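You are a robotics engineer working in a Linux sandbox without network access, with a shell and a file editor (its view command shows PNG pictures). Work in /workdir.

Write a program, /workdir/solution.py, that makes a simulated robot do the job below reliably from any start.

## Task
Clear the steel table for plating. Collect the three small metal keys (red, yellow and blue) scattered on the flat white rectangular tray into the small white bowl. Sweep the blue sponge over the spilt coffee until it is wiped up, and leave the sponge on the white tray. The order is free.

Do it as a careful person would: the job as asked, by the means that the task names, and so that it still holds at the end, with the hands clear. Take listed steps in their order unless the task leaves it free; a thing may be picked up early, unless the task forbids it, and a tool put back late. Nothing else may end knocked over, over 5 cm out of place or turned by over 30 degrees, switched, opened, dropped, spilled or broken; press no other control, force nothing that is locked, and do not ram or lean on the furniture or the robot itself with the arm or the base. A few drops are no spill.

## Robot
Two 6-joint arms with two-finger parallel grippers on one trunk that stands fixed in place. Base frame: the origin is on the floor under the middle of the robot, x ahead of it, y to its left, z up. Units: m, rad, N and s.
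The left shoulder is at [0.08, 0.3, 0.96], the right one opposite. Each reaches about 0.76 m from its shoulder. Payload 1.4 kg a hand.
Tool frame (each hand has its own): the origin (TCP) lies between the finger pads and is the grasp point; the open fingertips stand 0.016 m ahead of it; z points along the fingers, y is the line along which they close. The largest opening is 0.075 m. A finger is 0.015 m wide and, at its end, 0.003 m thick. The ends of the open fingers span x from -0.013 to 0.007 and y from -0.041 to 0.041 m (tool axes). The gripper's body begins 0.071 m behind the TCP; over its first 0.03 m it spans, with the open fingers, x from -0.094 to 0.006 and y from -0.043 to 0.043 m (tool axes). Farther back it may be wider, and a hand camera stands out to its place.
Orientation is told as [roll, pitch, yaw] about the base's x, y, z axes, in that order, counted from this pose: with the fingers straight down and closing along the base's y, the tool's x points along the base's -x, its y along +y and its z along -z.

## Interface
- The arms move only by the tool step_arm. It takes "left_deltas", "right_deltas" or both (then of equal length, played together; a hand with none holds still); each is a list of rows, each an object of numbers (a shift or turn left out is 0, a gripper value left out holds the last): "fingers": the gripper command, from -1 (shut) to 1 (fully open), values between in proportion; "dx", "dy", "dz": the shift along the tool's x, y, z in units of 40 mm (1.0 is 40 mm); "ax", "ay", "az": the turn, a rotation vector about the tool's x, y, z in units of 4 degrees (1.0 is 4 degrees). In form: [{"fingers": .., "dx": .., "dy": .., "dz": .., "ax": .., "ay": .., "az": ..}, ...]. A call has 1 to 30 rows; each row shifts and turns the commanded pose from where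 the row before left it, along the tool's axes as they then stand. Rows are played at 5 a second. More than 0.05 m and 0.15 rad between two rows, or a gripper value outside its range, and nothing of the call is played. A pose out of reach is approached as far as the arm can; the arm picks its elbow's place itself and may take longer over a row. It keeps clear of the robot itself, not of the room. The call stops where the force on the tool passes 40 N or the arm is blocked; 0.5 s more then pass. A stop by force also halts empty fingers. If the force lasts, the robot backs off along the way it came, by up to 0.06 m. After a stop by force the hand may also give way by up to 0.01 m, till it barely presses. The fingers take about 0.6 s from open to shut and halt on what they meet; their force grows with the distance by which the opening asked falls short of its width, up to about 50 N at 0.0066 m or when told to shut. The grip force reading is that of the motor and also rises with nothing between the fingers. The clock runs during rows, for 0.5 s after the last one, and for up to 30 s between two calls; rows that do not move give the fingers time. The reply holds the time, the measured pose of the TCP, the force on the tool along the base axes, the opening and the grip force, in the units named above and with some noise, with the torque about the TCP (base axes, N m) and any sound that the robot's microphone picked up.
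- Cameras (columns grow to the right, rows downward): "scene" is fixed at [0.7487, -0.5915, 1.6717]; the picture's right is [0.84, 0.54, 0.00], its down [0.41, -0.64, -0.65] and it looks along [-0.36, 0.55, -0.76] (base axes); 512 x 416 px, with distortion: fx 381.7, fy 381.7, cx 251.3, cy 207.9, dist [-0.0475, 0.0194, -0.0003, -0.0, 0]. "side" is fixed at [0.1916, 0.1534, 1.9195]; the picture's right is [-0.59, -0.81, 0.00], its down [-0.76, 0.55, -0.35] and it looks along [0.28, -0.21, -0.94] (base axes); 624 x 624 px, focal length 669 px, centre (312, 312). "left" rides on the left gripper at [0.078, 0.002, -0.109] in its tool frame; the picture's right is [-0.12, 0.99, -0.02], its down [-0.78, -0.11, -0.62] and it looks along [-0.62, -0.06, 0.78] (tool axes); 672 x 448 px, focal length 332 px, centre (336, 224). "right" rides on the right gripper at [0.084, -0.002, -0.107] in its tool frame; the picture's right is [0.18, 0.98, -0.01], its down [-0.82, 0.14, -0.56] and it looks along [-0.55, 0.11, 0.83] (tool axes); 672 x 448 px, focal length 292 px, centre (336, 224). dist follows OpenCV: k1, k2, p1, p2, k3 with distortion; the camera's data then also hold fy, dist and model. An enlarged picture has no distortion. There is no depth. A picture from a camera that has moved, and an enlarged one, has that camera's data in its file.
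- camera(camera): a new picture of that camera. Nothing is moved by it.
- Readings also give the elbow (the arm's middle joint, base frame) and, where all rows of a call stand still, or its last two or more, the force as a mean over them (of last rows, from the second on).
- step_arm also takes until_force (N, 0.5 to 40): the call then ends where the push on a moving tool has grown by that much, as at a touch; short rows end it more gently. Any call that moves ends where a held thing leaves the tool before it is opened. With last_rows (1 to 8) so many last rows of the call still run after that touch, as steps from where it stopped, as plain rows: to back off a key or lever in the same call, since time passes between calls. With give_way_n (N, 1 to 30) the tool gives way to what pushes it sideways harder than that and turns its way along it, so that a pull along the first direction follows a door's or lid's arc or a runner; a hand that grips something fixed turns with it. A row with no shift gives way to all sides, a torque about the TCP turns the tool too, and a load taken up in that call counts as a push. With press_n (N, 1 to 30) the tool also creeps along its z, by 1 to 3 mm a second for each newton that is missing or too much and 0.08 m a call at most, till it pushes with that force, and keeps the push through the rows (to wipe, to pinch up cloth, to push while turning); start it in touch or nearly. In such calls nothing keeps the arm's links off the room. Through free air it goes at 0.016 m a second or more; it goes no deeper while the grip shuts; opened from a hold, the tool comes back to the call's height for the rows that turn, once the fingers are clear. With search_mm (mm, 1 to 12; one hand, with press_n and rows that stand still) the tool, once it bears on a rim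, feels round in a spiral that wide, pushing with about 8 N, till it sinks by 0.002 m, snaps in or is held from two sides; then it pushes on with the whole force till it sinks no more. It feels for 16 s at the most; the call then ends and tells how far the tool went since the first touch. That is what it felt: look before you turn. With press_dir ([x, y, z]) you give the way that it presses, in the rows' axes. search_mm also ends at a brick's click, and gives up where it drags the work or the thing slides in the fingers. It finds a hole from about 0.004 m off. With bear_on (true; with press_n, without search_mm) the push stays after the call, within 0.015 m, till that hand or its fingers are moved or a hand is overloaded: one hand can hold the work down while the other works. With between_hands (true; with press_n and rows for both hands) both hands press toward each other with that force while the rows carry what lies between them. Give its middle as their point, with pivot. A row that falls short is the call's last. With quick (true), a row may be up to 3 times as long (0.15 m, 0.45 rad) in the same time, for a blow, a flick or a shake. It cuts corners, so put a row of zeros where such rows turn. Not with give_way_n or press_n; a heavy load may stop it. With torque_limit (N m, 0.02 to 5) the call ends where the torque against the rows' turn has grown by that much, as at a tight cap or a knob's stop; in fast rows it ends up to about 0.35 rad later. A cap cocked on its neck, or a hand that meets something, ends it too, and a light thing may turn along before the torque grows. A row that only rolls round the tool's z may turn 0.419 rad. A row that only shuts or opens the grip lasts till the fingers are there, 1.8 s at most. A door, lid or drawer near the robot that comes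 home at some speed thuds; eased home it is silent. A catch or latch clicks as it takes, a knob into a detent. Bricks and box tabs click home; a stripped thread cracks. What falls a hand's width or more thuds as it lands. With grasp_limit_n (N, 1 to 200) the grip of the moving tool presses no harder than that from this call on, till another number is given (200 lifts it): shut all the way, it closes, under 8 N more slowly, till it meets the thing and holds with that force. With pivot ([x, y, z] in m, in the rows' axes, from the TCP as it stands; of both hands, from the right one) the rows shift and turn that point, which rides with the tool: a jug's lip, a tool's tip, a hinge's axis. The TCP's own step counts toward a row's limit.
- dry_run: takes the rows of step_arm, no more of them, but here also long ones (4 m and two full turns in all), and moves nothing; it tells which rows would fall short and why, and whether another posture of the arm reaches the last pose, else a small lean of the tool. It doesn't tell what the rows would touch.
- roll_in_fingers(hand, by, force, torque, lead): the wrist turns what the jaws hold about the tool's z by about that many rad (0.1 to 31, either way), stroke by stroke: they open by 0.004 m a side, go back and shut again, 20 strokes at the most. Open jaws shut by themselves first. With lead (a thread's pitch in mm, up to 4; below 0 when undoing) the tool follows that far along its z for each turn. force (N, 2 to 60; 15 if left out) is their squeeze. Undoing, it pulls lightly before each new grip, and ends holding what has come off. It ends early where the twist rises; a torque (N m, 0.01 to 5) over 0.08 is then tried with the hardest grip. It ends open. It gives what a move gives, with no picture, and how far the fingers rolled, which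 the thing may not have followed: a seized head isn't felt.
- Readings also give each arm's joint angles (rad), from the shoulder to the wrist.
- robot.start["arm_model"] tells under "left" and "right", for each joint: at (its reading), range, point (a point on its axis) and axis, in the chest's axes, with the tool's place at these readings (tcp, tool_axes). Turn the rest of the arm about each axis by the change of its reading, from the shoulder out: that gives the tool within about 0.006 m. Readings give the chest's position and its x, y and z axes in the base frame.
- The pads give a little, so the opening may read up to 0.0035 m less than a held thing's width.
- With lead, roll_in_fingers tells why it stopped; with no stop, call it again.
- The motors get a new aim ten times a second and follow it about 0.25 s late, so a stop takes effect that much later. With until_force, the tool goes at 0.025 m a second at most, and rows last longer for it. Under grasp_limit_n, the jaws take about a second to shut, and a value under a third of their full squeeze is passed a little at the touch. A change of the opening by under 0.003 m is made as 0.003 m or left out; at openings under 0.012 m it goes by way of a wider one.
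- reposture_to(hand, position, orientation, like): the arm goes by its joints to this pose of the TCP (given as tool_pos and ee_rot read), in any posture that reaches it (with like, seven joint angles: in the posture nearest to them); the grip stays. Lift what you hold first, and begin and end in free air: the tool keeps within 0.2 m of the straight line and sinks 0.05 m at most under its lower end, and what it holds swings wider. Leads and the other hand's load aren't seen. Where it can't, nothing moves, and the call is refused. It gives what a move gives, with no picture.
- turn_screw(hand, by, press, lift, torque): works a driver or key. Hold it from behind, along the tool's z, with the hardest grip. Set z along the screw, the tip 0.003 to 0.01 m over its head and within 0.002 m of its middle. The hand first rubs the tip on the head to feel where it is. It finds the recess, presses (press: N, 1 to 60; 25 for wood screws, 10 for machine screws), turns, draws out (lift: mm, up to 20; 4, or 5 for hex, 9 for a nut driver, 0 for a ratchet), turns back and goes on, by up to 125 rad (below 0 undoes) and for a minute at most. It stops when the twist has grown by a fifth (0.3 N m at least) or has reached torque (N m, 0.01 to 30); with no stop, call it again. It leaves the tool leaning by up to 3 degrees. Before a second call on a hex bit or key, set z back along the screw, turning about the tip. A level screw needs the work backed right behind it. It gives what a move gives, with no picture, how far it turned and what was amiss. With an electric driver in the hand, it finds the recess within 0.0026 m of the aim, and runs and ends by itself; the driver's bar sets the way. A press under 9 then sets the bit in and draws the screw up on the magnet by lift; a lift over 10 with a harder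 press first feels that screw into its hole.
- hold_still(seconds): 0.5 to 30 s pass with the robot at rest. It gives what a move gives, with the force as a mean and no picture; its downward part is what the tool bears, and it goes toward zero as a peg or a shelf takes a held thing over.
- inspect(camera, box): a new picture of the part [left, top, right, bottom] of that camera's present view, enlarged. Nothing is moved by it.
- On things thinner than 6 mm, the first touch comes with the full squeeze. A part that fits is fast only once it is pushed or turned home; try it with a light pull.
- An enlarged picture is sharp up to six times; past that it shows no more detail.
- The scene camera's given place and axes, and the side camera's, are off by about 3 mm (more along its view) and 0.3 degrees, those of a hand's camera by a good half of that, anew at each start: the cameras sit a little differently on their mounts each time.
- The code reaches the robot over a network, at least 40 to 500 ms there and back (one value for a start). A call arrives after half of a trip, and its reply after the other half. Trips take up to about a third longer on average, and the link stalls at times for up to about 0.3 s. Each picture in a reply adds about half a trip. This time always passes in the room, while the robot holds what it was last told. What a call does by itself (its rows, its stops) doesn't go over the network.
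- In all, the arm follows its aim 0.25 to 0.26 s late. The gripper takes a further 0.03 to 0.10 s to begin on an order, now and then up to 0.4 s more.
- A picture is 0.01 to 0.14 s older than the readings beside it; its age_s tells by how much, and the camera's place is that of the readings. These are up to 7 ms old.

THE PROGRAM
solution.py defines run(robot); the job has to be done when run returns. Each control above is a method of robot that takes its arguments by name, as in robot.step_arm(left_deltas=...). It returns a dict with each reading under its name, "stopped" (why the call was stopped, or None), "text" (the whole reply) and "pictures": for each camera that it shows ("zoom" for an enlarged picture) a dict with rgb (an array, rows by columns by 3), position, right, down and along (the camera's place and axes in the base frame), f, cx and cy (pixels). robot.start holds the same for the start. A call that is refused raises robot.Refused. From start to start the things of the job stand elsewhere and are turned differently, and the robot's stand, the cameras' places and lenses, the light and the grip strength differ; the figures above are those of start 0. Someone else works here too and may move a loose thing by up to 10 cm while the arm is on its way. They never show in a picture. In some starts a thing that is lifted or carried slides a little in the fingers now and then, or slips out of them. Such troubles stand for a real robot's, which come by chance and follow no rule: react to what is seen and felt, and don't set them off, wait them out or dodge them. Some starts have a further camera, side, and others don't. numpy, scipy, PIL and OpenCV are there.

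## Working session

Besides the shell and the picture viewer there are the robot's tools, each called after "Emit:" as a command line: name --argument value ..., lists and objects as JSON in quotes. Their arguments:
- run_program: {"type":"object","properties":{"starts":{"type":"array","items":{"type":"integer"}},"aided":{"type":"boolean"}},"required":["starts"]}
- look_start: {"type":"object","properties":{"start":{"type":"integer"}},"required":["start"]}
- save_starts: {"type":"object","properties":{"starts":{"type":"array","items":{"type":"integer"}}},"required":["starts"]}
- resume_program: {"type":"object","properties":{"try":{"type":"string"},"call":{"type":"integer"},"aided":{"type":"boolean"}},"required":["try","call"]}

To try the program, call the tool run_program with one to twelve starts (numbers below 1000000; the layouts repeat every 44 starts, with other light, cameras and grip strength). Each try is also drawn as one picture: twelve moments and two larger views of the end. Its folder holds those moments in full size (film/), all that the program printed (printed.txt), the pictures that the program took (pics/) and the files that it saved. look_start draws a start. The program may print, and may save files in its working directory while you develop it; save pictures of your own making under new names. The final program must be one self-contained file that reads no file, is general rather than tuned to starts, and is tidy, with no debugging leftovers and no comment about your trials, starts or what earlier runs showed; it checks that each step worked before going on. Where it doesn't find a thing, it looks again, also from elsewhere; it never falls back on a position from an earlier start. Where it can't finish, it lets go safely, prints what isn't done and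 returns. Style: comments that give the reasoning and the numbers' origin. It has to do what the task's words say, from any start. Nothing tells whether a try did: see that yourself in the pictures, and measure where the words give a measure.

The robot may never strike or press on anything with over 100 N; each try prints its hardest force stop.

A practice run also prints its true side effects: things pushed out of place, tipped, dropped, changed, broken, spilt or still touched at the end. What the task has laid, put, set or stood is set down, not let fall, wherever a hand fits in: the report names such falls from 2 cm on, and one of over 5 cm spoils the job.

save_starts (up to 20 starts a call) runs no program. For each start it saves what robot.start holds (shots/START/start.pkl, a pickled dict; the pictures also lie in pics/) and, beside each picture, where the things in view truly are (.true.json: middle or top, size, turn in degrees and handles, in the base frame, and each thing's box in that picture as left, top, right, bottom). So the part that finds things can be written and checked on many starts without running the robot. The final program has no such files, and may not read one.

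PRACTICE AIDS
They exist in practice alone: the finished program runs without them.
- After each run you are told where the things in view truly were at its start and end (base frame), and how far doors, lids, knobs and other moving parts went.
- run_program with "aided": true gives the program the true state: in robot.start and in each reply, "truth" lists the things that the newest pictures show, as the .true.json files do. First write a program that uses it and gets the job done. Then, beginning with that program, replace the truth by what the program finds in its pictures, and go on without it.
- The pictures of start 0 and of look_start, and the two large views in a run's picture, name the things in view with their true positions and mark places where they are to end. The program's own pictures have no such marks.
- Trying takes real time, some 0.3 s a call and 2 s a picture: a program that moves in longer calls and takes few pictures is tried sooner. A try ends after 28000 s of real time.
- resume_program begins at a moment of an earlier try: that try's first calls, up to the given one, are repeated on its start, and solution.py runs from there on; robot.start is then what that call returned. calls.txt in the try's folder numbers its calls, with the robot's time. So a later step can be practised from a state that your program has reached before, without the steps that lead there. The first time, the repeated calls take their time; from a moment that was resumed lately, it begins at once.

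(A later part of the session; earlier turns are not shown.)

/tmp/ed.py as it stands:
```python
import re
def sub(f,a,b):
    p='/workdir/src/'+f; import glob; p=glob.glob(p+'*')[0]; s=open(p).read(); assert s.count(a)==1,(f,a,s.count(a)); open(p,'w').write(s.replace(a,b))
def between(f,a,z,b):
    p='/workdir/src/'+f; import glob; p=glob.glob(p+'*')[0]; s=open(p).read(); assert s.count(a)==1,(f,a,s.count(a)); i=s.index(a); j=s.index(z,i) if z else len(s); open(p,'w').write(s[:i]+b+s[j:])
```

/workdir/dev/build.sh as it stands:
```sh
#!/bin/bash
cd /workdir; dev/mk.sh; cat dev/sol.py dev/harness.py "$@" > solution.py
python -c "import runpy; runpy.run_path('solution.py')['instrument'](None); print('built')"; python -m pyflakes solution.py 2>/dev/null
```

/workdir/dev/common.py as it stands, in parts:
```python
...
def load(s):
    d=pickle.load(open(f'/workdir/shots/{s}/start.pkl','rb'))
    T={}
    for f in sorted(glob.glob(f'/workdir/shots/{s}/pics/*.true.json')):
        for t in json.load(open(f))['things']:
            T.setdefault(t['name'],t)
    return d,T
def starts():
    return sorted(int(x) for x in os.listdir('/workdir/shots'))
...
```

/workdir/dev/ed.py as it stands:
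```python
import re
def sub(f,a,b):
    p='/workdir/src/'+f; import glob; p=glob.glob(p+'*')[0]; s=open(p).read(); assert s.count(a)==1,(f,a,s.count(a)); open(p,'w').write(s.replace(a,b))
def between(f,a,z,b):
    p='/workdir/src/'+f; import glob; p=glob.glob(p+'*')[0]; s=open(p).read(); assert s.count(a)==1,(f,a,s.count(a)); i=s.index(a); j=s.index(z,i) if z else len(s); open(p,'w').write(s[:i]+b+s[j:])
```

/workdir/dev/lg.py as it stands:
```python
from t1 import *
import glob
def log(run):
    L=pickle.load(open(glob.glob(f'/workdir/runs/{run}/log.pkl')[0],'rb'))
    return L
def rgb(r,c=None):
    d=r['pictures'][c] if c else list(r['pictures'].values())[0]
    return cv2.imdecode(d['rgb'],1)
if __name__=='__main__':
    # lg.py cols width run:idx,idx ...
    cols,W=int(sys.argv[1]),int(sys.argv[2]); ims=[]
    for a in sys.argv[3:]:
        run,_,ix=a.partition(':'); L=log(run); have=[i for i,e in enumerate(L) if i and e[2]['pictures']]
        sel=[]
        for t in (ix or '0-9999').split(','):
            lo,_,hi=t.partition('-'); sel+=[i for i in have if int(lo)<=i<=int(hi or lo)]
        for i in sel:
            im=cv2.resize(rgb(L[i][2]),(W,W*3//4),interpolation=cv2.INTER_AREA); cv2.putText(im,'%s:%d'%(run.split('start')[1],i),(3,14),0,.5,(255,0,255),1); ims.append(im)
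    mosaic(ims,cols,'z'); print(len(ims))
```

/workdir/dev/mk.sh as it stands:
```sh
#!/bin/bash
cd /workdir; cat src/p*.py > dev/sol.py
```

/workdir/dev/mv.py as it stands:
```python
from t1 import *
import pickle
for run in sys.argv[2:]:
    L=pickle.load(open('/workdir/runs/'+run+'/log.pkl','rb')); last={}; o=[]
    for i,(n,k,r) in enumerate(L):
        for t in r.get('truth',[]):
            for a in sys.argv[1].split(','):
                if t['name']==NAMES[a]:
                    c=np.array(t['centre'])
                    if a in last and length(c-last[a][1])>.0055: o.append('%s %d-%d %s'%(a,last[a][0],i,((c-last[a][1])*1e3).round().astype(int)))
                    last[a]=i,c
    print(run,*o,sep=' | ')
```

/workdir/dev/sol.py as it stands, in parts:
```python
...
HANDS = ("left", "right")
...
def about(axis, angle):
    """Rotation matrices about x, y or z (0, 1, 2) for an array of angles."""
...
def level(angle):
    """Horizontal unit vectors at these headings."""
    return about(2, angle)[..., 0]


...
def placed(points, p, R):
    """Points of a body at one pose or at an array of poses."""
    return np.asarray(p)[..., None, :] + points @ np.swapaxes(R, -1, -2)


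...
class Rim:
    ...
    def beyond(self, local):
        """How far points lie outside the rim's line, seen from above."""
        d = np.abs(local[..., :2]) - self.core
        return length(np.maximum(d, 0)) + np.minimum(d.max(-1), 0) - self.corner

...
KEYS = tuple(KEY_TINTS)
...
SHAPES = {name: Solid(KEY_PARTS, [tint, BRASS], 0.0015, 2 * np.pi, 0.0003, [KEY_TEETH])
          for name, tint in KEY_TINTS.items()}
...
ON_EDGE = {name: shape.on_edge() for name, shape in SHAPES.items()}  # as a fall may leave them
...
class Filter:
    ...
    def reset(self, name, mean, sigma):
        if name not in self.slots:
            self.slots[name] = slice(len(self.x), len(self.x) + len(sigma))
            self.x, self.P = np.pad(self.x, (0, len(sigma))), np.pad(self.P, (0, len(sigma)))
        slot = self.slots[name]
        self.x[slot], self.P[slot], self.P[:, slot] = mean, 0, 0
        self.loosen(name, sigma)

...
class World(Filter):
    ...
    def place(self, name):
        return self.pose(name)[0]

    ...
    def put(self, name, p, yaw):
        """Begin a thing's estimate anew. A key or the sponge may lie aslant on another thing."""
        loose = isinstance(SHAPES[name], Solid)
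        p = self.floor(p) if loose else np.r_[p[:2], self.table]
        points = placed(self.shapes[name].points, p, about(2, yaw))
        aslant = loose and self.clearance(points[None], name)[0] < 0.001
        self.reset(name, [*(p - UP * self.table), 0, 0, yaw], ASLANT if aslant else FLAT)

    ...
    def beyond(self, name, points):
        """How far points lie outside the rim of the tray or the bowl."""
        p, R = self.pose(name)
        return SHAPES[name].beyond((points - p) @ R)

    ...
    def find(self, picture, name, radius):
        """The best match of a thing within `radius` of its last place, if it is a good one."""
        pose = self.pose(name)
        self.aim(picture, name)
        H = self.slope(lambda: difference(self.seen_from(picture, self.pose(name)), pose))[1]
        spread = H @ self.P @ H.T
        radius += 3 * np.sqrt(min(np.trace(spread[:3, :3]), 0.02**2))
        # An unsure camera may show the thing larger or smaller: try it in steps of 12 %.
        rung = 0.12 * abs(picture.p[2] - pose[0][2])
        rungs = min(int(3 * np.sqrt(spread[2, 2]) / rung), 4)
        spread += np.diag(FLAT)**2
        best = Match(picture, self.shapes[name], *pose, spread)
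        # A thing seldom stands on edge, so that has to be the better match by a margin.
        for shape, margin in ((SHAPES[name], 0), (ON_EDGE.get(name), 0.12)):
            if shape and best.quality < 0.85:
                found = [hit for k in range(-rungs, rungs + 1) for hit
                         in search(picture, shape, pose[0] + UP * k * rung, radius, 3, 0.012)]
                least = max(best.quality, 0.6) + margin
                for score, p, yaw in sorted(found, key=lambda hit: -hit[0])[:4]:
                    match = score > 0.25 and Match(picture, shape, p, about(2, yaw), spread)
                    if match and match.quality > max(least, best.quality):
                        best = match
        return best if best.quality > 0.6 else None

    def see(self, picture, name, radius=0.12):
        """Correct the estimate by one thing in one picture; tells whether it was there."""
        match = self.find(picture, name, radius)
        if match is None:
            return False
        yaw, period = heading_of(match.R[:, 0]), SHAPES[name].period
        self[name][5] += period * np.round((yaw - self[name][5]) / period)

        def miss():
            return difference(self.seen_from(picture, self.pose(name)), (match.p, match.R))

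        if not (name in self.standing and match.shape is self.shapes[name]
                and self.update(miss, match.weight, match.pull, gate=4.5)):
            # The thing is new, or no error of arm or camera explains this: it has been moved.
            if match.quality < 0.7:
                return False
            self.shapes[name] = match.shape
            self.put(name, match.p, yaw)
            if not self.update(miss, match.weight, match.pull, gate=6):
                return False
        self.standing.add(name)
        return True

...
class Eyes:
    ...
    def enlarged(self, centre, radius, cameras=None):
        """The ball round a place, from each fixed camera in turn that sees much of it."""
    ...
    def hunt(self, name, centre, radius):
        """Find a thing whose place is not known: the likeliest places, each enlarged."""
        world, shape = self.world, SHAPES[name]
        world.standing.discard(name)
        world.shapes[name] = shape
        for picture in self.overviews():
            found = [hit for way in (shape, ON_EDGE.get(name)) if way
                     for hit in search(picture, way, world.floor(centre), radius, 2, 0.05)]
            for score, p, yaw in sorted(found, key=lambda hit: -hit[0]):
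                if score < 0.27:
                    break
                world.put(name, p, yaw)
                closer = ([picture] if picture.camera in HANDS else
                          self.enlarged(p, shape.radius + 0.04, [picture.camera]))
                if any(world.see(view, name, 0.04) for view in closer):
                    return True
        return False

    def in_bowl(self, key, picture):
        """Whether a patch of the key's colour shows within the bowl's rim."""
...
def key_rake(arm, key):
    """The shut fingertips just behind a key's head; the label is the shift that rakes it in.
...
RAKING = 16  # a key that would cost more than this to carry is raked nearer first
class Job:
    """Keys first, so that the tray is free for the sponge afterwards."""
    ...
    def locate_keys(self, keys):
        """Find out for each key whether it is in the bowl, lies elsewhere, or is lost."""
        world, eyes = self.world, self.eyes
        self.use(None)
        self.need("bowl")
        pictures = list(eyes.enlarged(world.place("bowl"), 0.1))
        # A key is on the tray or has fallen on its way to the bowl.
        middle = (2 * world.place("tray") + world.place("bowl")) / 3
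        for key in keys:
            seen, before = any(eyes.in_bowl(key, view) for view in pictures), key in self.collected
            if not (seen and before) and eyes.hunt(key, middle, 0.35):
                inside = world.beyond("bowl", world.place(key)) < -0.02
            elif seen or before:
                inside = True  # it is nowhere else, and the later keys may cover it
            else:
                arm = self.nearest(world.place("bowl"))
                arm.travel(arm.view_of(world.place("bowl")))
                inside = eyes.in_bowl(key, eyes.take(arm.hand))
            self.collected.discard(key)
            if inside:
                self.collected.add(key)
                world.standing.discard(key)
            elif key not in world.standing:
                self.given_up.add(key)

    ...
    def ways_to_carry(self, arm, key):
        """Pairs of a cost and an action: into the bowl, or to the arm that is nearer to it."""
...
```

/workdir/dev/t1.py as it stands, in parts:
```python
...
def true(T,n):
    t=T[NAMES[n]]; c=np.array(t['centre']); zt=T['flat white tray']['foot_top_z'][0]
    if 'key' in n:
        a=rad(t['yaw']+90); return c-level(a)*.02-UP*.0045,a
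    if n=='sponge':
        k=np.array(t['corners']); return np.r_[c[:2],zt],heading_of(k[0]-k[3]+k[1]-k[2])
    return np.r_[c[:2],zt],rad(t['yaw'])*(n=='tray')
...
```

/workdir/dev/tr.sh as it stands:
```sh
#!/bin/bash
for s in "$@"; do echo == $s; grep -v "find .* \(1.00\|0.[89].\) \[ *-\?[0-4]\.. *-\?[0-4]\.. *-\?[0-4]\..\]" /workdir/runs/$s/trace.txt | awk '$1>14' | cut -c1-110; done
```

```bash
cd /workdir/dev; cat > mc.py <<'EOF'
# dropped key near its place with any yaw: which ways does the planner have?
from t1 import *
import sol
class F:
    class Refused(Exception): pass
out=[]
for s in map(int,sys.argv[2:]):
    st,T=load(s); F.start=st; J=Job(F); w=J.world
    w.reset('table',true(T,'tray')[0][2],[.001])
    for n in ['tray','bowl','sponge']: w.put(n,*true(T,n)); w.standing.add(n)
    rng=np.random.default_rng(s); o=''
    for k in range(9):
        n=KEYS[k%3]; p,a=true(T,n); p=p+level(a)*.018
        while 1:
            b=a+rng.normal()*.9; q=p+np.r_[rng.normal(size=2)*.02,0]-level(b)*.018
            if w.beyond('tray',placed(SHAPES[n].points,q,about(2,b))).max()<-.003: break
        w.put(n,q,b); w.standing.add(n)
        c=min([c for arm in J.arms.values() for c,_ in J.ways_to_carry(arm,n)],default=np.inf)
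        r=min(key_rake(arm,n).cost for arm in J.arms.values()) if c>RAKING else 0
        o+=' %.0f'%c+('/R%.0f'%r if r else ''); w.standing.discard(n); out.append((s,n,w[n].copy(),c,r))
    print(s,o,flush=True)
pickle.dump(out,open(sys.argv[1],'wb'))
EOF
python -c "
from t1 import *; print(starts())"; export OMP_NUM_THREADS=1 OPENBLAS_NUM_THREADS=1; cp sol.py /tmp/sol_mc.py
nohup python mc.py /tmp/mcA.pkl 0 1 2 3 4 5 6 7 8 9 10 11 12 13 14 15 > /tmp/mcA.txt 2>&1 &
nohup python mc.py /tmp/mcB.pkl 16 17 18 19 21 22 23 24 25 26 27 28 29 30 31 > /tmp/mcB.txt 2>&1 &
sleep 5; cd ..; dev/build.sh dev/trace.py
```

```text
[0, 1, 2, 3, 4, 5, 6, 7, 8, 9, 10, 11, 12, 13, 14, 15, 16, 17, 18, 19, 21, 22, 23, 24, 25, 26, 27, 28, 29, 30, 31]
built
```

Emit:
run_program --starts '[53,59,61,69,72,73,74,115]' --aided true

```text
start 53: the program ran to its end; ended at 311 s after 165 calls; force stops 0; side effects: none; picture: runs/018_start53/film.png
truly, at the start (base frame, m): van key middle [0.568, -0.025, 0.896], turned 77.0 degrees; soup bowl middle [0.528, -0.284, 0.915], turned -29.0 degrees; gas key middle [0.51, -0.095, 0.896], turned 175.0 degrees; gate key middle [0.567, -0.108, 0.896], turned -5.0 degrees; blue sponge middle [0.603, 0.313, 0.905]; flat white tray middle [0.569, -0.051, 0.893], turned -4.0 degrees; plating table left drawer middle [0.585, -0.217, 0.749], slid to 0.0352 (shut 0.0, open 0.4); spoon middle [0.606, -0.211, 0.718], turned -95.0 degrees; dinner plate middle [0.618, -0.475, 0.896], turned -149.0 degrees; dinner plate middle [0.618, -0.475, 0.902], turned -149.0 degrees; dinner plate middle [0.618, -0.475, 0.909], turned -149.0 degrees; dinner plate middle [0.618, -0.475, 0.915], turned -149.0 degrees; dinner plate middle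 [0.618, -0.475, 0.922], turned -149.0 degrees; dinner plate middle [0.618, -0.475, 0.928], turned -149.0 degrees
truly, at the end (base frame, m): van key middle [0.532, -0.279, 0.92], turned 94.0 degrees; soup bowl middle [0.528, -0.284, 0.915], turned -29.0 degrees; gas key middle [0.52, -0.283, 0.903], turned 89.0 degrees; gate key middle [0.531, -0.281, 0.911], turned -87.0 degrees; blue sponge middle [0.573, -0.054, 0.909]; flat white tray middle [0.572, -0.05, 0.893], turned -3.0 degrees; dinner plate middle [0.618, -0.475, 0.928], turned -149.0 degrees; dinner plate middle [0.618, -0.475, 0.922], turned -149.0 degrees; dinner plate middle [0.618, -0.475, 0.915], turned -149.0 degrees; dinner plate middle [0.618, -0.475, 0.909], turned -149.0 degrees; dinner plate middle [0.618, -0.475, 0.902], turned -149.0 degrees; dinner plate middle [0.618, -0.475, 0.896], turned -149.0 degrees; spoon middle [0.556, -0.209, 0.718], turned -96.0 degrees; plating table left drawer middle [0.585, -0.217, 0.749], slid to 0.0352 (shut 0.0, open 0.4)
truly, parts that move: plating table left drawer slides from 0 (shut) to 400 (open) mm: 35.2 at the start, 35.2 to 35.2 on the way, 35.2 at the end
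Done.

start 59: the program ran to its end; ended at 310 s after 145 calls; force stops 0; side effects: none; picture: runs/018_start59/film.png
truly, at the start (base frame, m): van key middle [0.471, -0.087, 0.894], turned 1.0 degrees; soup bowl middle [0.481, -0.306, 0.914], turned -78.0 degrees; gas key middle [0.535, -0.107, 0.894], turned -17.0 degrees; gate key middle [0.52, 0.023, 0.894], turned 23.0 degrees; blue sponge middle [0.531, 0.288, 0.903]; flat white tray middle [0.533, -0.033, 0.892], turned 3.0 degrees; plating table left drawer middle [0.587, -0.242, 0.747], slid to 0.0 (shut 0.0, open 0.4); dinner plate middle [0.6, -0.578, 0.894], turned -119.0 degrees; dinner plate middle [0.6, -0.578, 0.901], turned -119.0 degrees; dinner plate middle [0.6, -0.578, 0.907], turned -119.0 degrees; dinner plate middle [0.6, -0.578, 0.914], turned -119.0 degrees; dinner plate middle [0.6, -0.578, 0.92], turned -119.0 degrees; dinner plate middle [0.6, -0.578, 0.927], turned -119.0 degrees
truly, at the end (base frame, m): van key middle [0.482, -0.309, 0.91], turned -95.0 degrees; soup bowl middle [0.481, -0.306, 0.914], turned -78.0 degrees; gas key middle [0.488, -0.305, 0.902], turned -93.0 degrees; gate key middle [0.483, -0.302, 0.919], turned -81.0 degrees; blue sponge middle [0.533, -0.033, 0.907]; flat white tray middle [0.532, -0.033, 0.892], turned 3.0 degrees; plating table left drawer middle [0.587, -0.242, 0.747], slid to 0.0 (shut 0.0, open 0.4); dinner plate middle [0.6, -0.578, 0.927], turned -119.0 degrees; dinner plate middle [0.6, -0.578, 0.92], turned -119.0 degrees; dinner plate middle [0.6, -0.578, 0.914], turned -119.0 degrees; dinner plate middle [0.6, -0.578, 0.907], turned -119.0 degrees; dinner plate middle [0.6, -0.578, 0.901], turned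 -119.0 degrees; dinner plate middle [0.6, -0.578, 0.894], turned -119.0 degrees
truly, parts that move: plating table left drawer slides from 0 (shut) to 400 (open) mm: 0 at the start, 0 to 0 on the way, 0 at the end
Done.

start 61: the program ran to its end; ended at 283 s after 132 calls; force stops 0; side effects: none; picture: runs/018_start61/film.png
truly, at the start (base frame, m): van key middle [0.558, -0.153, 0.898], turned -22.0 degrees; soup bowl middle [0.515, -0.305, 0.918], turned -100.0 degrees; gas key middle [0.567, -0.056, 0.898], turned -165.0 degrees; gate key middle [0.494, -0.129, 0.898], turned 170.0 degrees; blue sponge middle [0.589, 0.278, 0.907]; flat white tray middle [0.558, -0.083, 0.896], turned -4.0 degrees; plating table left drawer middle [0.567, -0.252, 0.751], slid to 0.0329 (shut 0.0, open 0.4); spoon middle [0.588, -0.246, 0.721], turned -95.0 degrees; dinner plate middle [0.554, -0.578, 0.898], turned -83.0 degrees; dinner plate middle [0.554, -0.578, 0.905], turned -83.0 degrees; dinner plate middle [0.554, -0.578, 0.911], turned -83.0 degrees; dinner plate middle [0.554, -0.578, 0.918], turned -83.0 degrees; dinner plate middle [0.554, -0.578, 0.924], turned -83.0 degrees; dinner plate middle [0.554, -0.578, 0.931], turned -83.0 degrees; onion middle [0.492, 0.572, 0.554], turned -139.0 degrees
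truly, at the end (base frame, m): van key middle [0.516, -0.307, 0.915], turned -88.0 degrees; soup bowl middle [0.515, -0.305, 0.918], turned -100.0 degrees; gas key middle [0.515, -0.298, 0.93], turned 133.0 degrees; gate key middle [0.508, -0.307, 0.906], turned 90.0 degrees; blue sponge middle [0.568, -0.086, 0.911]; flat white tray middle [0.563, -0.086, 0.896], turned -3.0 degrees; plating table left drawer middle [0.567, -0.252, 0.751], slid to 0.0329 (shut 0.0, open 0.4); spoon middle [0.538, -0.243, 0.721], turned -96.0 degrees; dinner plate middle [0.554, -0.578, 0.931], turned -83.0 degrees; dinner plate middle [0.554, -0.578, 0.924], turned -83.0 degrees; dinner plate middle [0.554, -0.578, 0.918], turned -83.0 degrees; dinner plate middle [0.554, -0.578, 0.911], turned -83.0 degrees; dinner plate middle [0.554, -0.578, 0.905], turned -83.0 degrees; dinner plate middle [0.554, -0.578, 0.898], turned -83.0 degrees
truly, parts that move: plating table left drawer slides from 0 (shut) to 400 (open) mm: 32.9 at the start, 32.9 to 32.9 on the way, 32.9 at the end
Done.

start 69: the program ran to its end; ended at 236 s after 131 calls; force stops 0; side effects: none; picture: runs/018_start69/film.png
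truly, at the start (base frame, m): van key middle [0.454, 0.491, 0.889], turned -132.0 degrees; soup bowl middle [0.622, 0.193, 0.909], turned 31.0 degrees; gas key middle [0.518, 0.404, 0.889], turned 48.0 degrees; gate key middle [0.469, 0.384, 0.889], turned -136.0 degrees; blue sponge middle [0.203, 0.582, 0.899]; flat white tray middle [0.487, 0.456, 0.887], turned 44.0 degrees
truly, at the end (base frame, m): van key middle [0.619, 0.194, 0.913], turned -102.0 degrees; soup bowl middle [0.622, 0.193, 0.909], turned 31.0 degrees; gas key middle [0.626, 0.193, 0.897], turned 80.0 degrees; gate key middle [0.628, 0.192, 0.907], turned -100.0 degrees; blue sponge middle [0.492, 0.462, 0.903]; flat white tray middle [0.493, 0.461, 0.887], turned 44.0 degrees
truly, parts that move: plating table left drawer slides from 0 (shut) to 400 (open) mm: 0 at the start, 0 to 0 on the way, 0 at the end
Done.

start 72: the program ran to its end; ended at 321 s after 162 calls; force stops 0; side effects: none; picture: runs/018_start72/film.png
truly, at the start (base frame, m): van key middle [0.408, -0.003, 0.885], turned 35.0 degrees; soup bowl middle [0.598, -0.211, 0.905], turned -5.0 degrees; gas key middle [0.446, 0.102, 0.885], turned 36.0 degrees; gate key middle [0.485, -0.024, 0.885], turned 37.0 degrees; blue sponge middle [0.483, 0.317, 0.894]; flat white tray middle [0.466, 0.05, 0.882], turned 16.0 degrees; dinner plate middle [0.56, -0.469, 0.885], turned -143.0 degrees; dinner plate middle [0.56, -0.469, 0.892], turned -143.0 degrees; dinner plate middle [0.56, -0.469, 0.898], turned -143.0 degrees; dinner plate middle [0.56, -0.469, 0.905], turned -143.0 degrees; dinner plate middle [0.56, -0.469, 0.911], turned -143.0 degrees; dinner plate middle [0.56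, -0.469, 0.917], turned -143.0 degrees; plating table left drawer middle [0.57, -0.209, 0.738], slid to 0.0 (shut 0.0, open 0.4)
truly, at the end (base frame, m): van key middle [0.601, -0.211, 0.903], turned -82.0 degrees; soup bowl middle [0.598, -0.211, 0.905], turned -5.0 degrees; gas key middle [0.598, -0.213, 0.912], turned -81.0 degrees; gate key middle [0.602, -0.21, 0.894], turned 100.0 degrees; blue sponge middle [0.476, 0.048, 0.898]; flat white tray middle [0.474, 0.054, 0.882], turned 17.0 degrees; dinner plate middle [0.56, -0.469, 0.917], turned -143.0 degrees; dinner plate middle [0.56, -0.469, 0.911], turned -143.0 degrees; dinner plate middle [0.56, -0.469, 0.905], turned -143.0 degrees; dinner plate middle [0.56, -0.469, 0.898], turned -143.0 degrees; dinner plate middle [0.56, -0.469, 0.892], turned -143.0 degrees; dinner plate middle [0.56, -0.469, 0.885], turned -143.0 degrees; plating table left drawer middle [0.57, -0.209, 0.738], slid to 0.0 (shut 0.0, open 0.4)
truly, parts that move: plating table left drawer slides from 0 (shut) to 400 (open) mm: 0 at the start, 0 to 0 on the way, 0 at the end
Done.

start 73: the program ran to its end; ended at 317 s after 157 calls; force stops 0; side effects: none; picture: runs/018_start73/film.png
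truly, at the start (base frame, m): van key middle [0.468, -0.001, 0.897], turned -2.0 degrees; soup bowl middle [0.47, -0.244, 0.917], turned -1.0 degrees; gas key middle [0.515, -0.039, 0.897], turned -13.0 degrees; gate key middle [0.518, 0.043, 0.897], turned 59.0 degrees; blue sponge middle [0.499, 0.284, 0.906]; flat white tray middle [0.538, 0.011, 0.895], turned -18.0 degrees; plating table left drawer middle [0.541, -0.247, 0.75], slid to 0.0 (shut 0.0, open 0.4); dinner plate middle [0.586, -0.492, 0.897], turned -137.0 degrees; dinner plate middle [0.586, -0.492, 0.904], turned -137.0 degrees; dinner plate middle [0.586, -0.492, 0.91], turned -137.0 degrees; dinner plate middle [0.586, -0.492, 0.917], turned -137.0 degrees; dinner plate middle [0.586, -0.492, 0.923], turned -137.0 degrees; dinner plate middle [0.586, -0.492, 0.93], turned -137.0 degrees; onion middle [0.386, 0.572, 0.553], turned -136.0 degrees
truly, at the end (base frame, m): van key middle [0.47, -0.242, 0.913], turned -84.0 degrees; soup bowl middle [0.47, -0.244, 0.917], turned -1.0 degrees; gas key middle [0.477, -0.245, 0.905], turned -87.0 degrees; gate key middle [0.473, -0.249, 0.93], turned 44.0 degrees; blue sponge middle [0.54, 0.013, 0.91]; flat white tray middle [0.54, 0.012, 0.895], turned -18.0 degrees; plating table left drawer middle [0.541, -0.247, 0.75], slid to 0.0 (shut 0.0, open 0.4); dinner plate middle [0.586, -0.492, 0.93], turned -137.0 degrees; dinner plate middle [0.586, -0.492, 0.923], turned -137.0 degrees; dinner plate middle [0.586, -0.492, 0.917], turned -137.0 degrees; dinner plate middle [0.586, -0.492, 0.91], turned -137.0 degrees; dinner plate middle [0.586, -0.492, 0.904], turned -137.0 degrees; dinner plate middle [0.586, -0.492, 0.897], turned -137.0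 degrees
truly, parts that move: plating table left drawer slides from 0 (shut) to 400 (open) mm: 0 at the start, 0 to 0 on the way, 0 at the end
Done.

start 74: the program ran to its end; ended at 279 s after 145 calls; force stops 0; side effects: none; picture: runs/018_start74/film.png
truly, at the start (base frame, m): van key middle [0.554, -0.06, 0.882], turned 65.0 degrees; soup bowl middle [0.5, -0.319, 0.901], turned 173.0 degrees; gas key middle [0.536, -0.172, 0.882], turned -6.0 degrees; gate key middle [0.491, -0.14, 0.882], turned -37.0 degrees; blue sponge middle [0.571, 0.29, 0.891]; flat white tray middle [0.548, -0.097, 0.879], turned -4.0 degrees; spoon middle [0.446, -0.23, 0.704], turned -91.0 degrees; spoon middle [0.494, -0.231, 0.704], turned -94.0 degrees; plating table left drawer middle [0.524, -0.238, 0.735], slid to 0.0792 (shut 0.0, open 0.4); spoon middle [0.545, -0.232, 0.704], turned -93.0 degrees; spoon middle [0.598, -0.234, 0.704], turned -93.0 degrees; dinner plate middle [0.581, -0.531, 0.888], turned -62.0 degrees; dinner plate middle [0.581, -0.531, 0.882], turned -62.0 degrees; dinner plate middle [0.581, -0.531, 0.895], turned -62.0 degrees; dinner plate middle [0.581, -0.531, 0.901], turned -62.0 degrees; dinner plate middle [0.581, -0.531, 0.908], turned -62.0 degrees
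truly, at the end (base frame, m): van key middle [0.495, -0.318, 0.907], turned 86.0 degrees; soup bowl middle [0.5, -0.319, 0.901], turned 173.0 degrees; gas key middle [0.502, -0.316, 0.898], turned -93.0 degrees; gate key middle [0.51, -0.321, 0.89], turned -94.0 degrees; blue sponge middle [0.561, -0.101, 0.895]; flat white tray middle [0.562, -0.101, 0.879], turned -2.0 degrees; spoon middle [0.446, -0.23, 0.704], turned -91.0 degrees; plating table left drawer middle [0.524, -0.238, 0.735], slid to 0.0792 (shut 0.0, open 0.4); spoon middle [0.494, -0.231, 0.704], turned -94.0 degrees; dinner plate middle [0.581, -0.531, 0.914], turned -62.0 degrees; dinner plate middle [0.581, -0.531, 0.908], turned -62.0 degrees; dinner plate middle [0.581, -0.531, 0.901], turned -62.0 degrees; dinner plate middle [0.581, -0.531, 0.895], turned -62.0 degrees; dinner plate middle [0.581, -0.531, 0.888], turned -62.0 degrees; dinner plate middle [0.581, -0.531, 0.882], turned -62.0 degrees; spoon middle [0.545, -0.232, 0.704], turned -93.0 degrees
truly, parts that move: plating table left drawer slides from 0 (shut) to 400 (open) mm: 79.2 at the start, 79.2 to 79.2 on the way, 79.2 at the end
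Done.

start 115: the program ran to its end; ended at 368 s after 182 calls; force stops 0; side effects: none; picture: runs/018_start115/film.png
truly, at the start (base frame, m): van key middle [0.597, 0.051, 0.898], turned 31.0 degrees; soup bowl middle [0.679, -0.2, 0.917], turned -22.0 degrees; gas key middle [0.671, 0.058, 0.898], turned 3.0 degrees; gate key middle [0.61, 0.113, 0.898], turned 40.0 degrees; blue sponge middle [0.472, 0.362, 0.907]; flat white tray middle [0.647, 0.115, 0.895], turned 19.0 degrees; plating table left drawer middle [0.565, -0.163, 0.751], slid to 0.0 (shut 0.0, open 0.4); dinner plate middle [0.579, -0.486, 0.898], turned -126.0 degrees; dinner plate middle [0.579, -0.486, 0.904], turned -126.0 degrees; dinner plate middle [0.579, -0.486, 0.911], turned -126.0 degrees; dinner plate middle [0.579, -0.486, 0.917], turned -126.0 degrees; dinner plate middle [0.579, -0.486, 0.924], turned -126.0 degrees; dinner plate middle [0.579, -0.486, 0.93], turned -126.0 degrees
truly, at the end (base frame, m): van key middle [0.674, -0.195, 0.905], turned 38.0 degrees; soup bowl middle [0.679, -0.2, 0.917], turned -23.0 degrees; gas key middle [0.677, -0.203, 0.926], turned -38.0 degrees; gate key middle [0.681, -0.197, 0.914], turned 32.0 degrees; blue sponge middle [0.638, 0.156, 0.911]; flat white tray middle [0.65, 0.116, 0.895], turned 19.0 degrees; dinner plate middle [0.579, -0.486, 0.93], turned -126.0 degrees; dinner plate middle [0.579, -0.486, 0.924], turned -126.0 degrees; dinner plate middle [0.579, -0.486, 0.917], turned -126.0 degrees; dinner plate middle [0.579, -0.486, 0.911], turned -126.0 degrees; dinner plate middle [0.579, -0.486, 0.904], turned -126.0 degrees; dinner plate middle [0.579, -0.486, 0.898], turned -126.0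 degrees; plating table left drawer middle [0.565, -0.163, 0.751], slid to 0.0 (shut 0.0, open 0.4)
truly, parts that move: plating table left drawer slides from 0 (shut) to 400 (open) mm: 0 at the start, 0 to 0 on the way, 0 at the end
Done.
```

```bash
cd /workdir/dev; cat /tmp/mcA.txt /tmp/mcB.txt; python verify.py $(cd ../runs; ls -d 018*); grep -h "approach.*key\|MOVED [0-9][0-9]" ../runs/018*/trace.txt | awk '/approach/{printf "%s ", $(NF-1)} /MOVED/{printf "[%s %s] ",$3,$NF}'
```

```text
0  1 1 0 1 0 1 1 1 0
1  10 5 5 9 7 5 16 4 5
2  1 2 1 1 3 2 1 1 2
3  6 7 4 3 5 1 6 5 2
4  1 1 0 1 0 0 1 1 1
5  1 1 1 1 2 1 1 1 1
6  6 10 8 7 7 8 10 8 10
7  3 5 4 4 3 3 3 8 2
8  4 6 6 4 2 6 7 5 9
9  3 2 3 3 2 3 4 1 1
10  4 5 3 1 3 3 2 7 4
11  7 5 8 2 3 8 3 5 7
12  2 2 1 2 1 2 1 1 4
13  2 1 1 1 4 1 1 1 0
14  2 1 1 3 4 2 1 1 1
15  1 1 1 1 1 2 1 1 1
16  13 4 7 14 6 6 8 6 10
17  1 0 1 1 1 1 1 1 1
18  1 1 2 1 1 1 1 3 1
19  2 2 1 3 4 1 2 2 2
21  5 6 8 8 3 8 8 5 8
22  2 3 2 2 1 2 2 2 1
23  1 1 1 1 4 6 3 1 3
24  3 1 1 2 1 1 1 1 3
25  2 1 1 2 1 2 2 2 1
26  inf/R8 10 10 inf/R6 6 8 22/R5 inf/R8 9
27  6 24/R5 17/R3 10 10 17/R3 7 19/R7 17/R2
28  2 4 1 1 4 3 2 2 3
29  1 1 2 2 1 2 2 4 4
30  1 1 1 1 1 1 2 1 1
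31  2 1 4 1 1 1 1 1 1
13) 1) 19) -0.0] [yellow 70] 9) [sponge 17] [sponge 17] 0) 3) 4) 0) 0) 5) 0) 0) 9) 0) 0) 0) 4) [red 52] 0) 5) 0) 0) 0) 0) 0) 4) 
```

View /workdir/view/z.png

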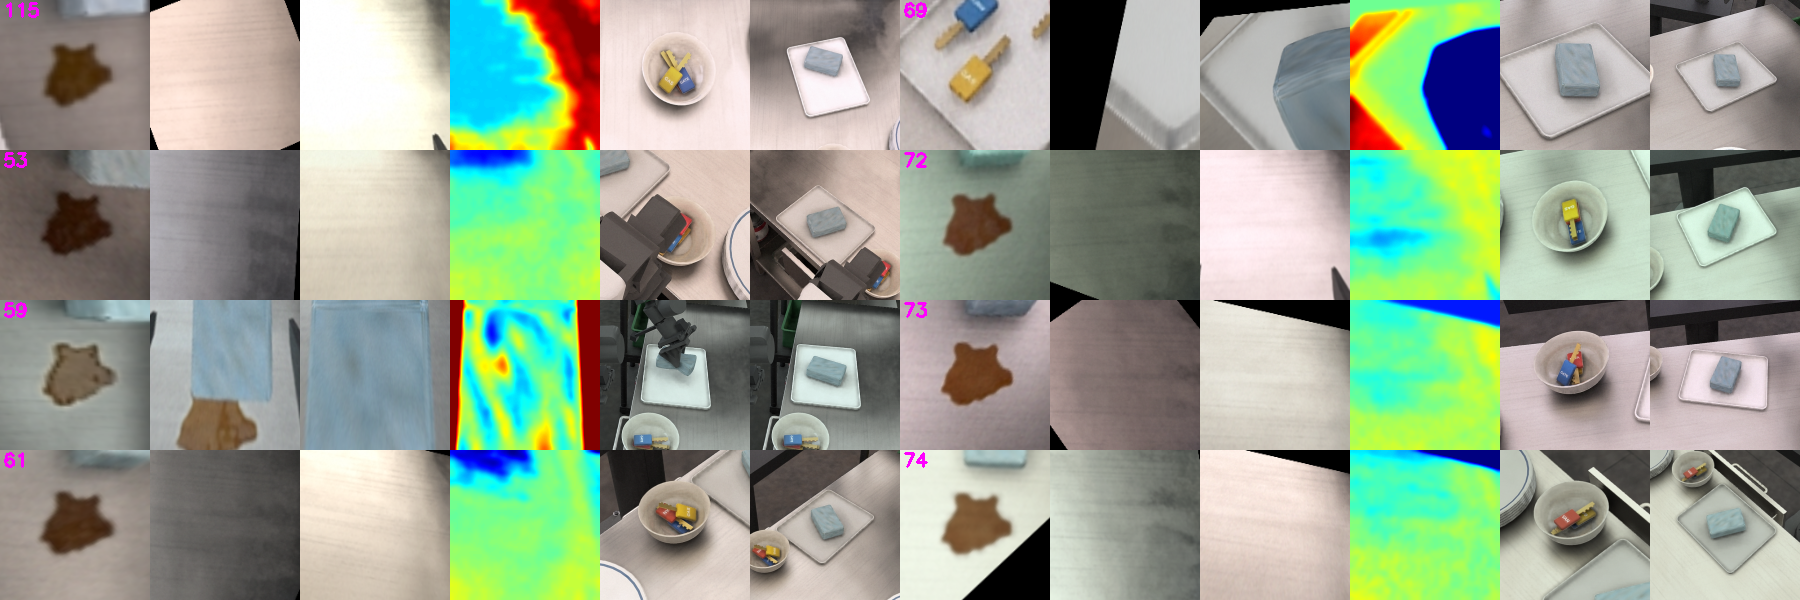

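```bash
cd /workdir/dev; for s in 59 69; do ./tr.sh 018_start$s | awk '/coffee \[/{p=1} p' | head -30; done; ./tr.sh 018_start53 | awk '/review/{p=1} p'
```

```text
70 coffee [654.8 282.6 884.4] 77.0
76   settled l r 0.467 tilt 42 lag [0.8 0.7 3.0] low 46.3 gap 74.9 F 0
76 approach left sponge cost 0.7 None 0.075
78   settled l r 0.465 tilt 43 lag [-1.3  0.5 -1.2] low 8.3 gap 74.9 F 0
83   set_gap l r 0.470 tilt 44 lag [ 3.2 -0.3  1.4] low 1.4 gap 41.0 F 10
84 scrub cpu 38
105 set_on_tray cpu 39
107    find left tray -- 
112   touch 0.7 l r 0.572 tilt 44 lag [ 0.9 -1.0 16.1] low 2.9 gap 41.0 F 11
113   set_gap l r 0.571 tilt 44 lag [-0.0  0.5 -2.5] low 0.2 gap 74.9 F 0
113    put sponge [530.3 -28.2 886.7] 
115    put sponge [531.6 -29.0 889.2] 
122 coffee_left 0.0
122 review cpu 41
122 locate_keys cpu 41
126   in_bowl red key scene True
126   in_bowl yellow key scene False
126   in_bowl yellow key side False
128    put yellow key [ 505.6 -300.3  888.8] 
129    find side yellow key -- 
133    put yellow key [ 466.6 -297.3  888.8] 
134    find scene yellow key -- 
135    put yellow key [ 505.6 -300.3  888.8] 
136    find side yellow key -- 
142    put yellow key [315.1 140.7 888.8] 
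142    find right yellow key 0.66 [-43.0   8.0  -0.2]
142    put yellow key [313.6 142.2 888.8] 
142    find right yellow key 0.66 [-41.5   6.5  -0.2]
142    put yellow key [261.1 124.2 888.8] 
142    find right yellow key 0.66 [11.0 24.5 -0.1]
75 coffee [304.4 643.2 880.0] 75.12
81   settled l r 0.315 tilt 25 lag [-0.6  0.7  4.7] low 48.6 gap 74.7 F 0
81 approach left sponge cost 0.4 None 0.075
83   settled l r 0.315 tilt 25 lag [-0.1  0.1 -0.1] low 10.0 gap 74.7 F 0
88   set_gap l r 0.317 tilt 26 lag [2.4 1.7 0.4] low -0.5 gap 39.7 F 10
89 scrub cpu 26
110 set_on_tray cpu 26
112    find left tray 0.75 [-0.5 -0.0 -0.2]
115   touch 0.6 l r 0.460 tilt 26 lag [-0.0  1.2  9.0] low 3.7 gap 39.7 F 10
116   set_gap l r 0.459 tilt 26 lag [-1.0 -0.0 -1.1] low 2.6 gap 75.0 F 0
116    put sponge [489.2 462.0 883.9] 
118    put sponge [489.4 462.3 884.4] 
125 coffee_left 0.0
125 review cpu 28
125 locate_keys cpu 28
129   in_bowl red key scene True
129   in_bowl yellow key scene True
129   in_bowl blue key scene True
131 clear_hands cpu 28
131 PRINT Done.
127 review cpu 45
127 locate_keys cpu 45
131   in_bowl red key scene True
131   in_bowl yellow key scene False
131   in_bowl yellow key side False
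132    put yellow key [ 499.7 -294.7  889.9] 
133    find scene yellow key -- 
133    put yellow key [ 573.2 -290.2  889.9] 
134    find scene yellow key -- 
135    put yellow key [ 466.7 -290.2  889.9] 
136    find side yellow key -- 
136    put yellow key [ 463.7 -287.2  889.9] 
137    find side yellow key -- 
137    put yellow key [ 537.2 -279.7  889.9] 
138    find side yellow key -- 
138    put yellow key [ 537.2 -287.2  889.9] 
139    find side yellow key -- 
143    put yellow key [ 501.2 -294.7  889.9] 
144    find scene yellow key -- 
144    put yellow key [ 573.2 -290.2  889.9] 
145    find scene yellow key -- 
146    put yellow key [ 466.7 -290.2  889.9] 
147    find side yellow key -- 
147    put yellow key [ 463.7 -287.2  889.9] 
148    find side yellow key -- 
148    put yellow key [ 538.7 -279.7  889.9] 
149    find side yellow key -- 
149    put yellow key [ 537.2 -287.2  889.9] 
150    find side yellow key -- 
154    put yellow key [ 483.2 -281.2  889.9] 
155    find scene yellow key -- 
155    put yellow key [ 540.2 -272.2  889.9] 
156    find scene yellow key -- 
157    put yellow key [ 466.7 -290.2  889.9] 
158    find side yellow key -- 
158    put yellow key [ 463.7 -287.2  889.9] 
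159    find side yellow key -- 
159    put yellow key [ 537.2 -279.7  889.9] 
160    find side yellow key -- 
160    put yellow key [ 537.2 -287.2  889.9] 
161    find side yellow key -- 
162    put yellow key [313.7 123.8 889.9] 
162    find right yellow key -- 
162    put yellow key [312.2 122.3 889.9] 
162    find right yellow key -- 
162    put yellow key [ 517.7 -293.2  889.9] 
162    find right yellow key -- 
163 hunt yellow key False
163   in_bowl blue key scene True
165 clear_hands cpu 90
165 PRINT Done.
```

```bash
cd /workdir/dev; python lg.py 4 380 018_start59:70,119-122,125,126,142 018_start69:75,122-125,129 018_start53:130,131
```

```text
14
```

View /workdir/view/z.png

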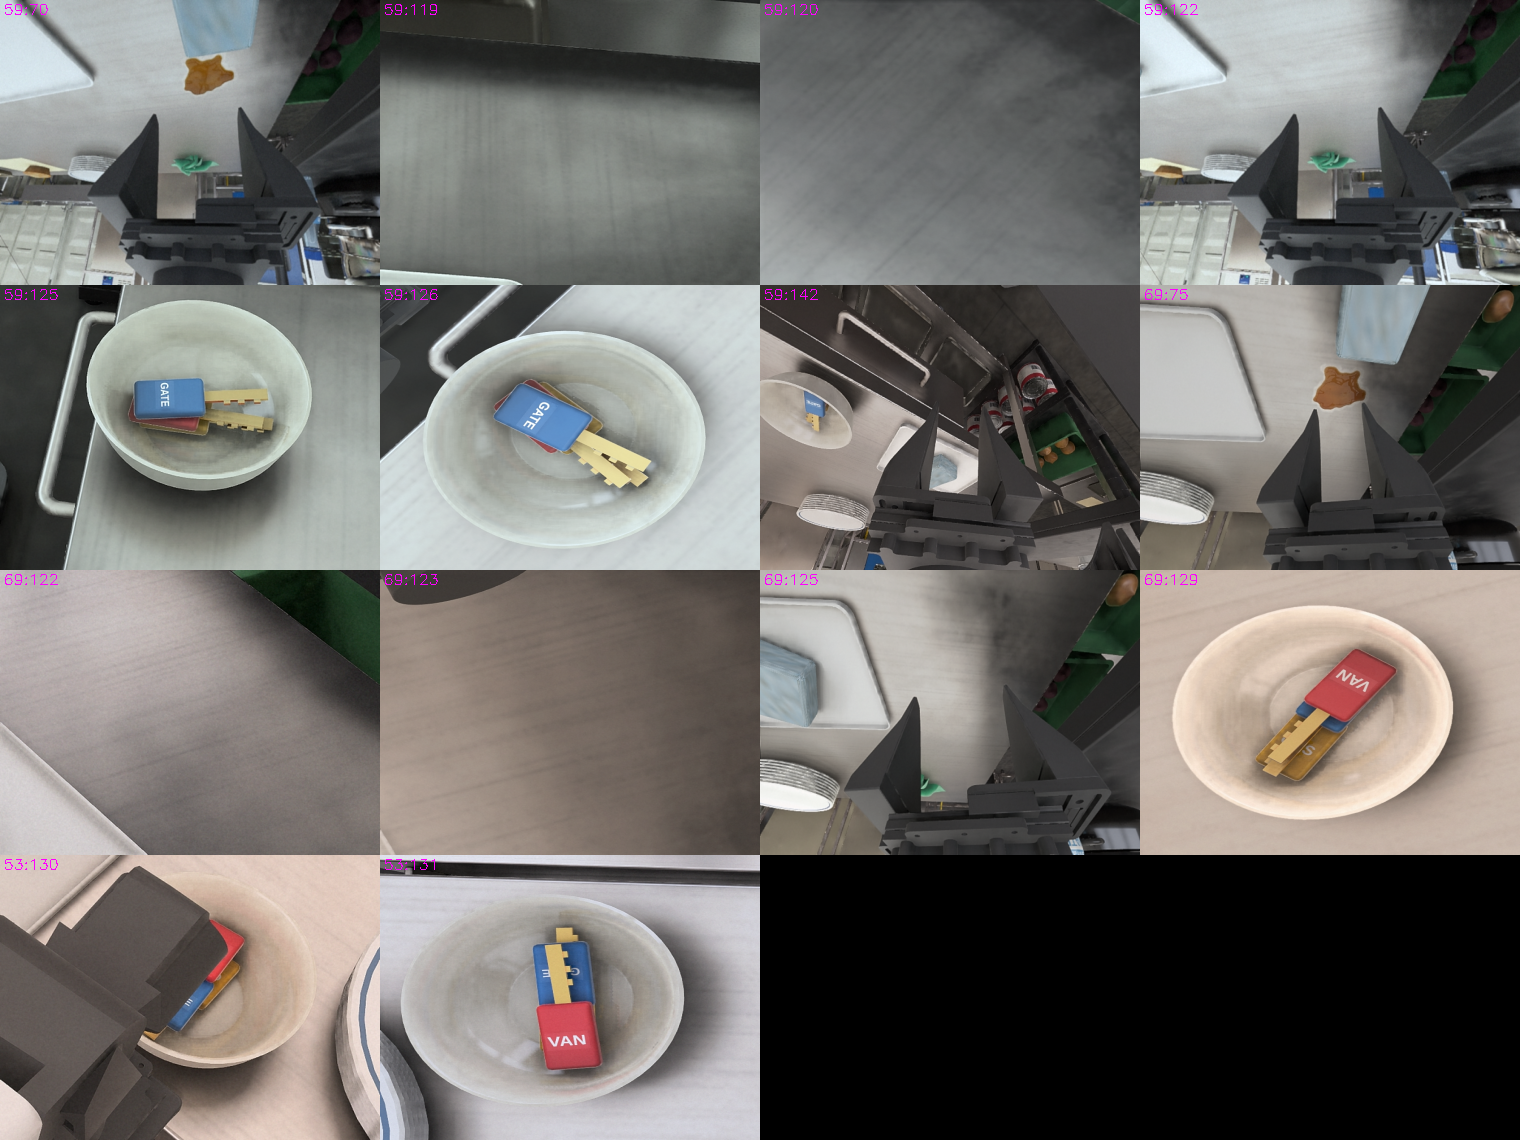

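```bash
cd /workdir/dev; awk '$1>=142' ../runs/018_start59/trace.txt; echo; for f in ../runs/01[3-8]*/trace.txt; do grep -B3 "hunt .* True" $f | grep "find \(left\|right\)" | tail -3 | sed "s|^|$(echo $f | cut -d/ -f3) |"; done | head -20;  grep -h "sponge.*MOVED" -B4 -A3 ../runs/018*/trace.txt | head -40
```

```text
142    put yellow key [315.1 140.7 888.8] 
142    find right yellow key 0.66 [-43.0   8.0  -0.2]
142    put yellow key [313.6 142.2 888.8] 
142    find right yellow key 0.66 [-41.5   6.5  -0.2]
142    put yellow key [261.1 124.2 888.8] 
142    find right yellow key 0.66 [11.0 24.5 -0.1]
142    put yellow key [265.6 128.7 888.8] 
142    find right yellow key 0.66 [ 6.5 20.0 -0.1]
143 hunt yellow key False
143   in_bowl blue key scene True
144    find scene sponge 1.00 [-0.1 -0.2  0.1]
145    find scene tray 1.00 [-0.0 -0.0 -0.0]
145 clear_hands cpu 72
145 PRINT Done.

013_start45 228    find left yellow key 0.78 [ 78.3 -99.0   1.6]
013_start45 270    find left yellow key 0.91 [  84.4 -106.3    0.8]
016_start54 437    find left red key 0.94 [ 7.3 -8.7 -0.5]
016_start54 444    find left red key 0.92 [ 6.9 -8.3 -0.4]
016_start58 224    find right sponge 0.98 [3.8 3.3 1.1]
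016_start58 266    find right sponge 0.96 [9.8 9.1 1.2]
016_start58 303    find right sponge 0.96 [ 9.2 10.4  1.1]
107    find scene sponge 0.99 [-0.0  0.7  0.1]
108    find scene tray 1.00 [2.2 0.8 0.1]
110    find scene sponge 0.99 [0.1 0.4 0.1]
111    find left sponge 0.86 [-16.8  -3.6  -0.7]
111    put sponge [456.5 362.9 885.9] MOVED 17
113 coffee [591.6 353.8 886.4] 74.84
115    find scene sponge 0.99 [16.9  4.0  0.0]
115    put sponge [473.4 366.9 886.4] MOVED 17
116    find left sponge 0.79 [-5.6 -2.9 -0.8]
118    find left sponge 0.95 [-0.1  1.0 -0.7]
119   settled l r 0.418 tilt 37 lag [ 0.0 -0.5  2.6] low 45.9 gap 74.9 F 0
```

```bash
cd /workdir/dev; cat > /tmp/x.py <<'EOF'
from ed import *
sub('p3','''        # A thing seldom stands on edge, so that has to be the better match by a margin.
        for shape, margin in ((SHAPES[name], 0), (ON_EDGE.get(name), 0.12)):
''','''        # Only a fall sets a thing on edge, and seldom: that has to match better by a margin.
        lay_flat = name in self.standing and self.shapes[name] is SHAPES[name]
        for shape, margin in ((SHAPES[name], 0), (None if lay_flat else ON_EDGE.get(name), 0.12)):
''')
sub('p3','''    def see(self, picture, name, radius=0.12):
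        """Correct the estimate by one thing in one picture; tells whether it was there."""
''','''    def see(self, picture, name, radius=0.12, convincing=0.7):
        """Correct the estimate by one thing in one picture; tells whether it was there.

        The search covers the 10 cm by which someone may have moved it. A match in a
        new place counts only from the quality `convincing` on.
        """
''')
sub('p3','if match.quality < 0.7:','if match.quality < convincing:')
sub('p5','''                closer = ([picture] if picture.camera in HANDS else
                          self.enlarged(p, shape.radius + 0.04, [picture.camera]))
                if any(world.see(view, name, 0.04) for view in closer):
                    return True
''','''                if picture.camera in HANDS:
                    # From afar a vegetable has a key's colour and nearly its outline.
                    seen = world.see(picture, name, 0.04, convincing=0.85)
                else:
                    seen = any(world.see(view, name, 0.04) for view
                               in self.enlarged(p, shape.radius + 0.04, [picture.camera]))
                if seen:
                    return True
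''')
sub('p7','''        # A key is on the tray or has fallen on its way to the bowl.
        middle = (2 * world.place("tray") + world.place("bowl")) / 3
        for key in keys:
            seen, before = any(eyes.in_bowl(key, view) for view in pictures), key in self.collected
            if not (seen and before) and eyes.hunt(key, middle, 0.35):
''','''        # A key is on the tray or on its way from there; once in the bowl, it stays near it.
        on_its_way = (2 * world.place("tray") + world.place("bowl")) / 3, 0.35
        for key in keys:
            seen, before = any(eyes.in_bowl(key, view) for view in pictures), key in self.collected
            region = (world.place("bowl"), 0.2) if before else on_its_way
            if not (seen and before) and eyes.hunt(key, *region):
''')
EOF
PYTHONPATH=.:$PYTHONPATH python /tmp/x.py; ./mk.sh; awk 'length>100{print FILENAME": "FNR": "length}' sol.py; grep -n "start\b" sol.py | grep "#" ; python mv.py tray,bowl $(cd ../runs; ls -d 010* 013* 014* 018*) | head -40
```

```text
sol.py: 1784: 101Traceback (most recent call last):
  File "/workdir/dev/mv.py", line 4, in <module>
    L=pickle.load(open('/workdir/runs/'+run+'/log.pkl','rb')); last={}; o=[]
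                  ~~~~^^^^^^^^^^^^^^^^^^^^^^^^^^^^^^^^^^^^^^
FileNotFoundError: [Errno 2] No such file or directory: '/workdir/runs/010_start45/log.pkl'
```

```bash
cd /workdir/dev; grep -H "MOVED \([3-9][0-9]\|[0-9][0-9][0-9]\)" ../runs/01[0-8]*/trace.txt | sed 's|../runs/||; s|/trace.txt||' | cut -c1-100; sed -n 1784p sol.py
```

```text
012_start52:127    put yellow key [669.9   6.9 873.3] MOVED 43
012_start60:162    put red key [637.4  -7.2 878.0] MOVED 47
012_start70:67    put yellow key [630.5  39.4 888.0] MOVED 40
012_start71:30    put blue key [626.2 159.0 882.7] MOVED 61
013_start45:36    put red key [600.5  -3.3 885.2] MOVED 40
013_start60:28    put red key [651.2  -1.6 877.1] MOVED 48
013_start71:62    put blue key [618.8 153.6 883.2] MOVED 60
013_start71:113    put yellow key [621.7  57.8 883.6] MOVED 56
015_start48:39    put blue key [ 589.9 -101.6  874.6] MOVED 60
015_start48:122    put bowl [ 484.5 -311.9  871.3] MOVED 47
015_start54:96    put tray [610.4 107.1 876.5] MOVED 90
015_start54:97    put red key [604.3   7.6 880.5] MOVED 89
015_start54:100    put yellow key [643.3  10.9 880.3] MOVED 92
015_start54:115    put red key [560.1  34.6 880.6] MOVED 51
015_start58:286    put sponge [753.0 134.7 872.9] MOVED 164
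016_start54:31    put blue key [530.7  64.6 880.0] MOVED 63
016_start56:69    put yellow key [ 474.3 -113.2  886.3] MOVED 30
016_start56:93    put yellow key [ 512.1 -108.4  881.0] MOVED 41
016_start56:93    put tray [566.7   8.3 876.8] MOVED 31
016_start58:28    put bowl [ 615.4 -274.1  876.0] MOVED 75
016_start63:28    put bowl [ 625.2 -381.1  870.1] MOVED 66
017_start51:17    put bowl [ 579.7 -229.9  875.0] MOVED 89
018_start115:86    put yellow key [611.1  64.4 890.8] MOVED 70
018_start72:37    put red key [470.2 -36.0 879.6] MOVED 52
            if self.undone() and self.persist(self.survey, lambda: "tray" in self.world.standing, 2):
```

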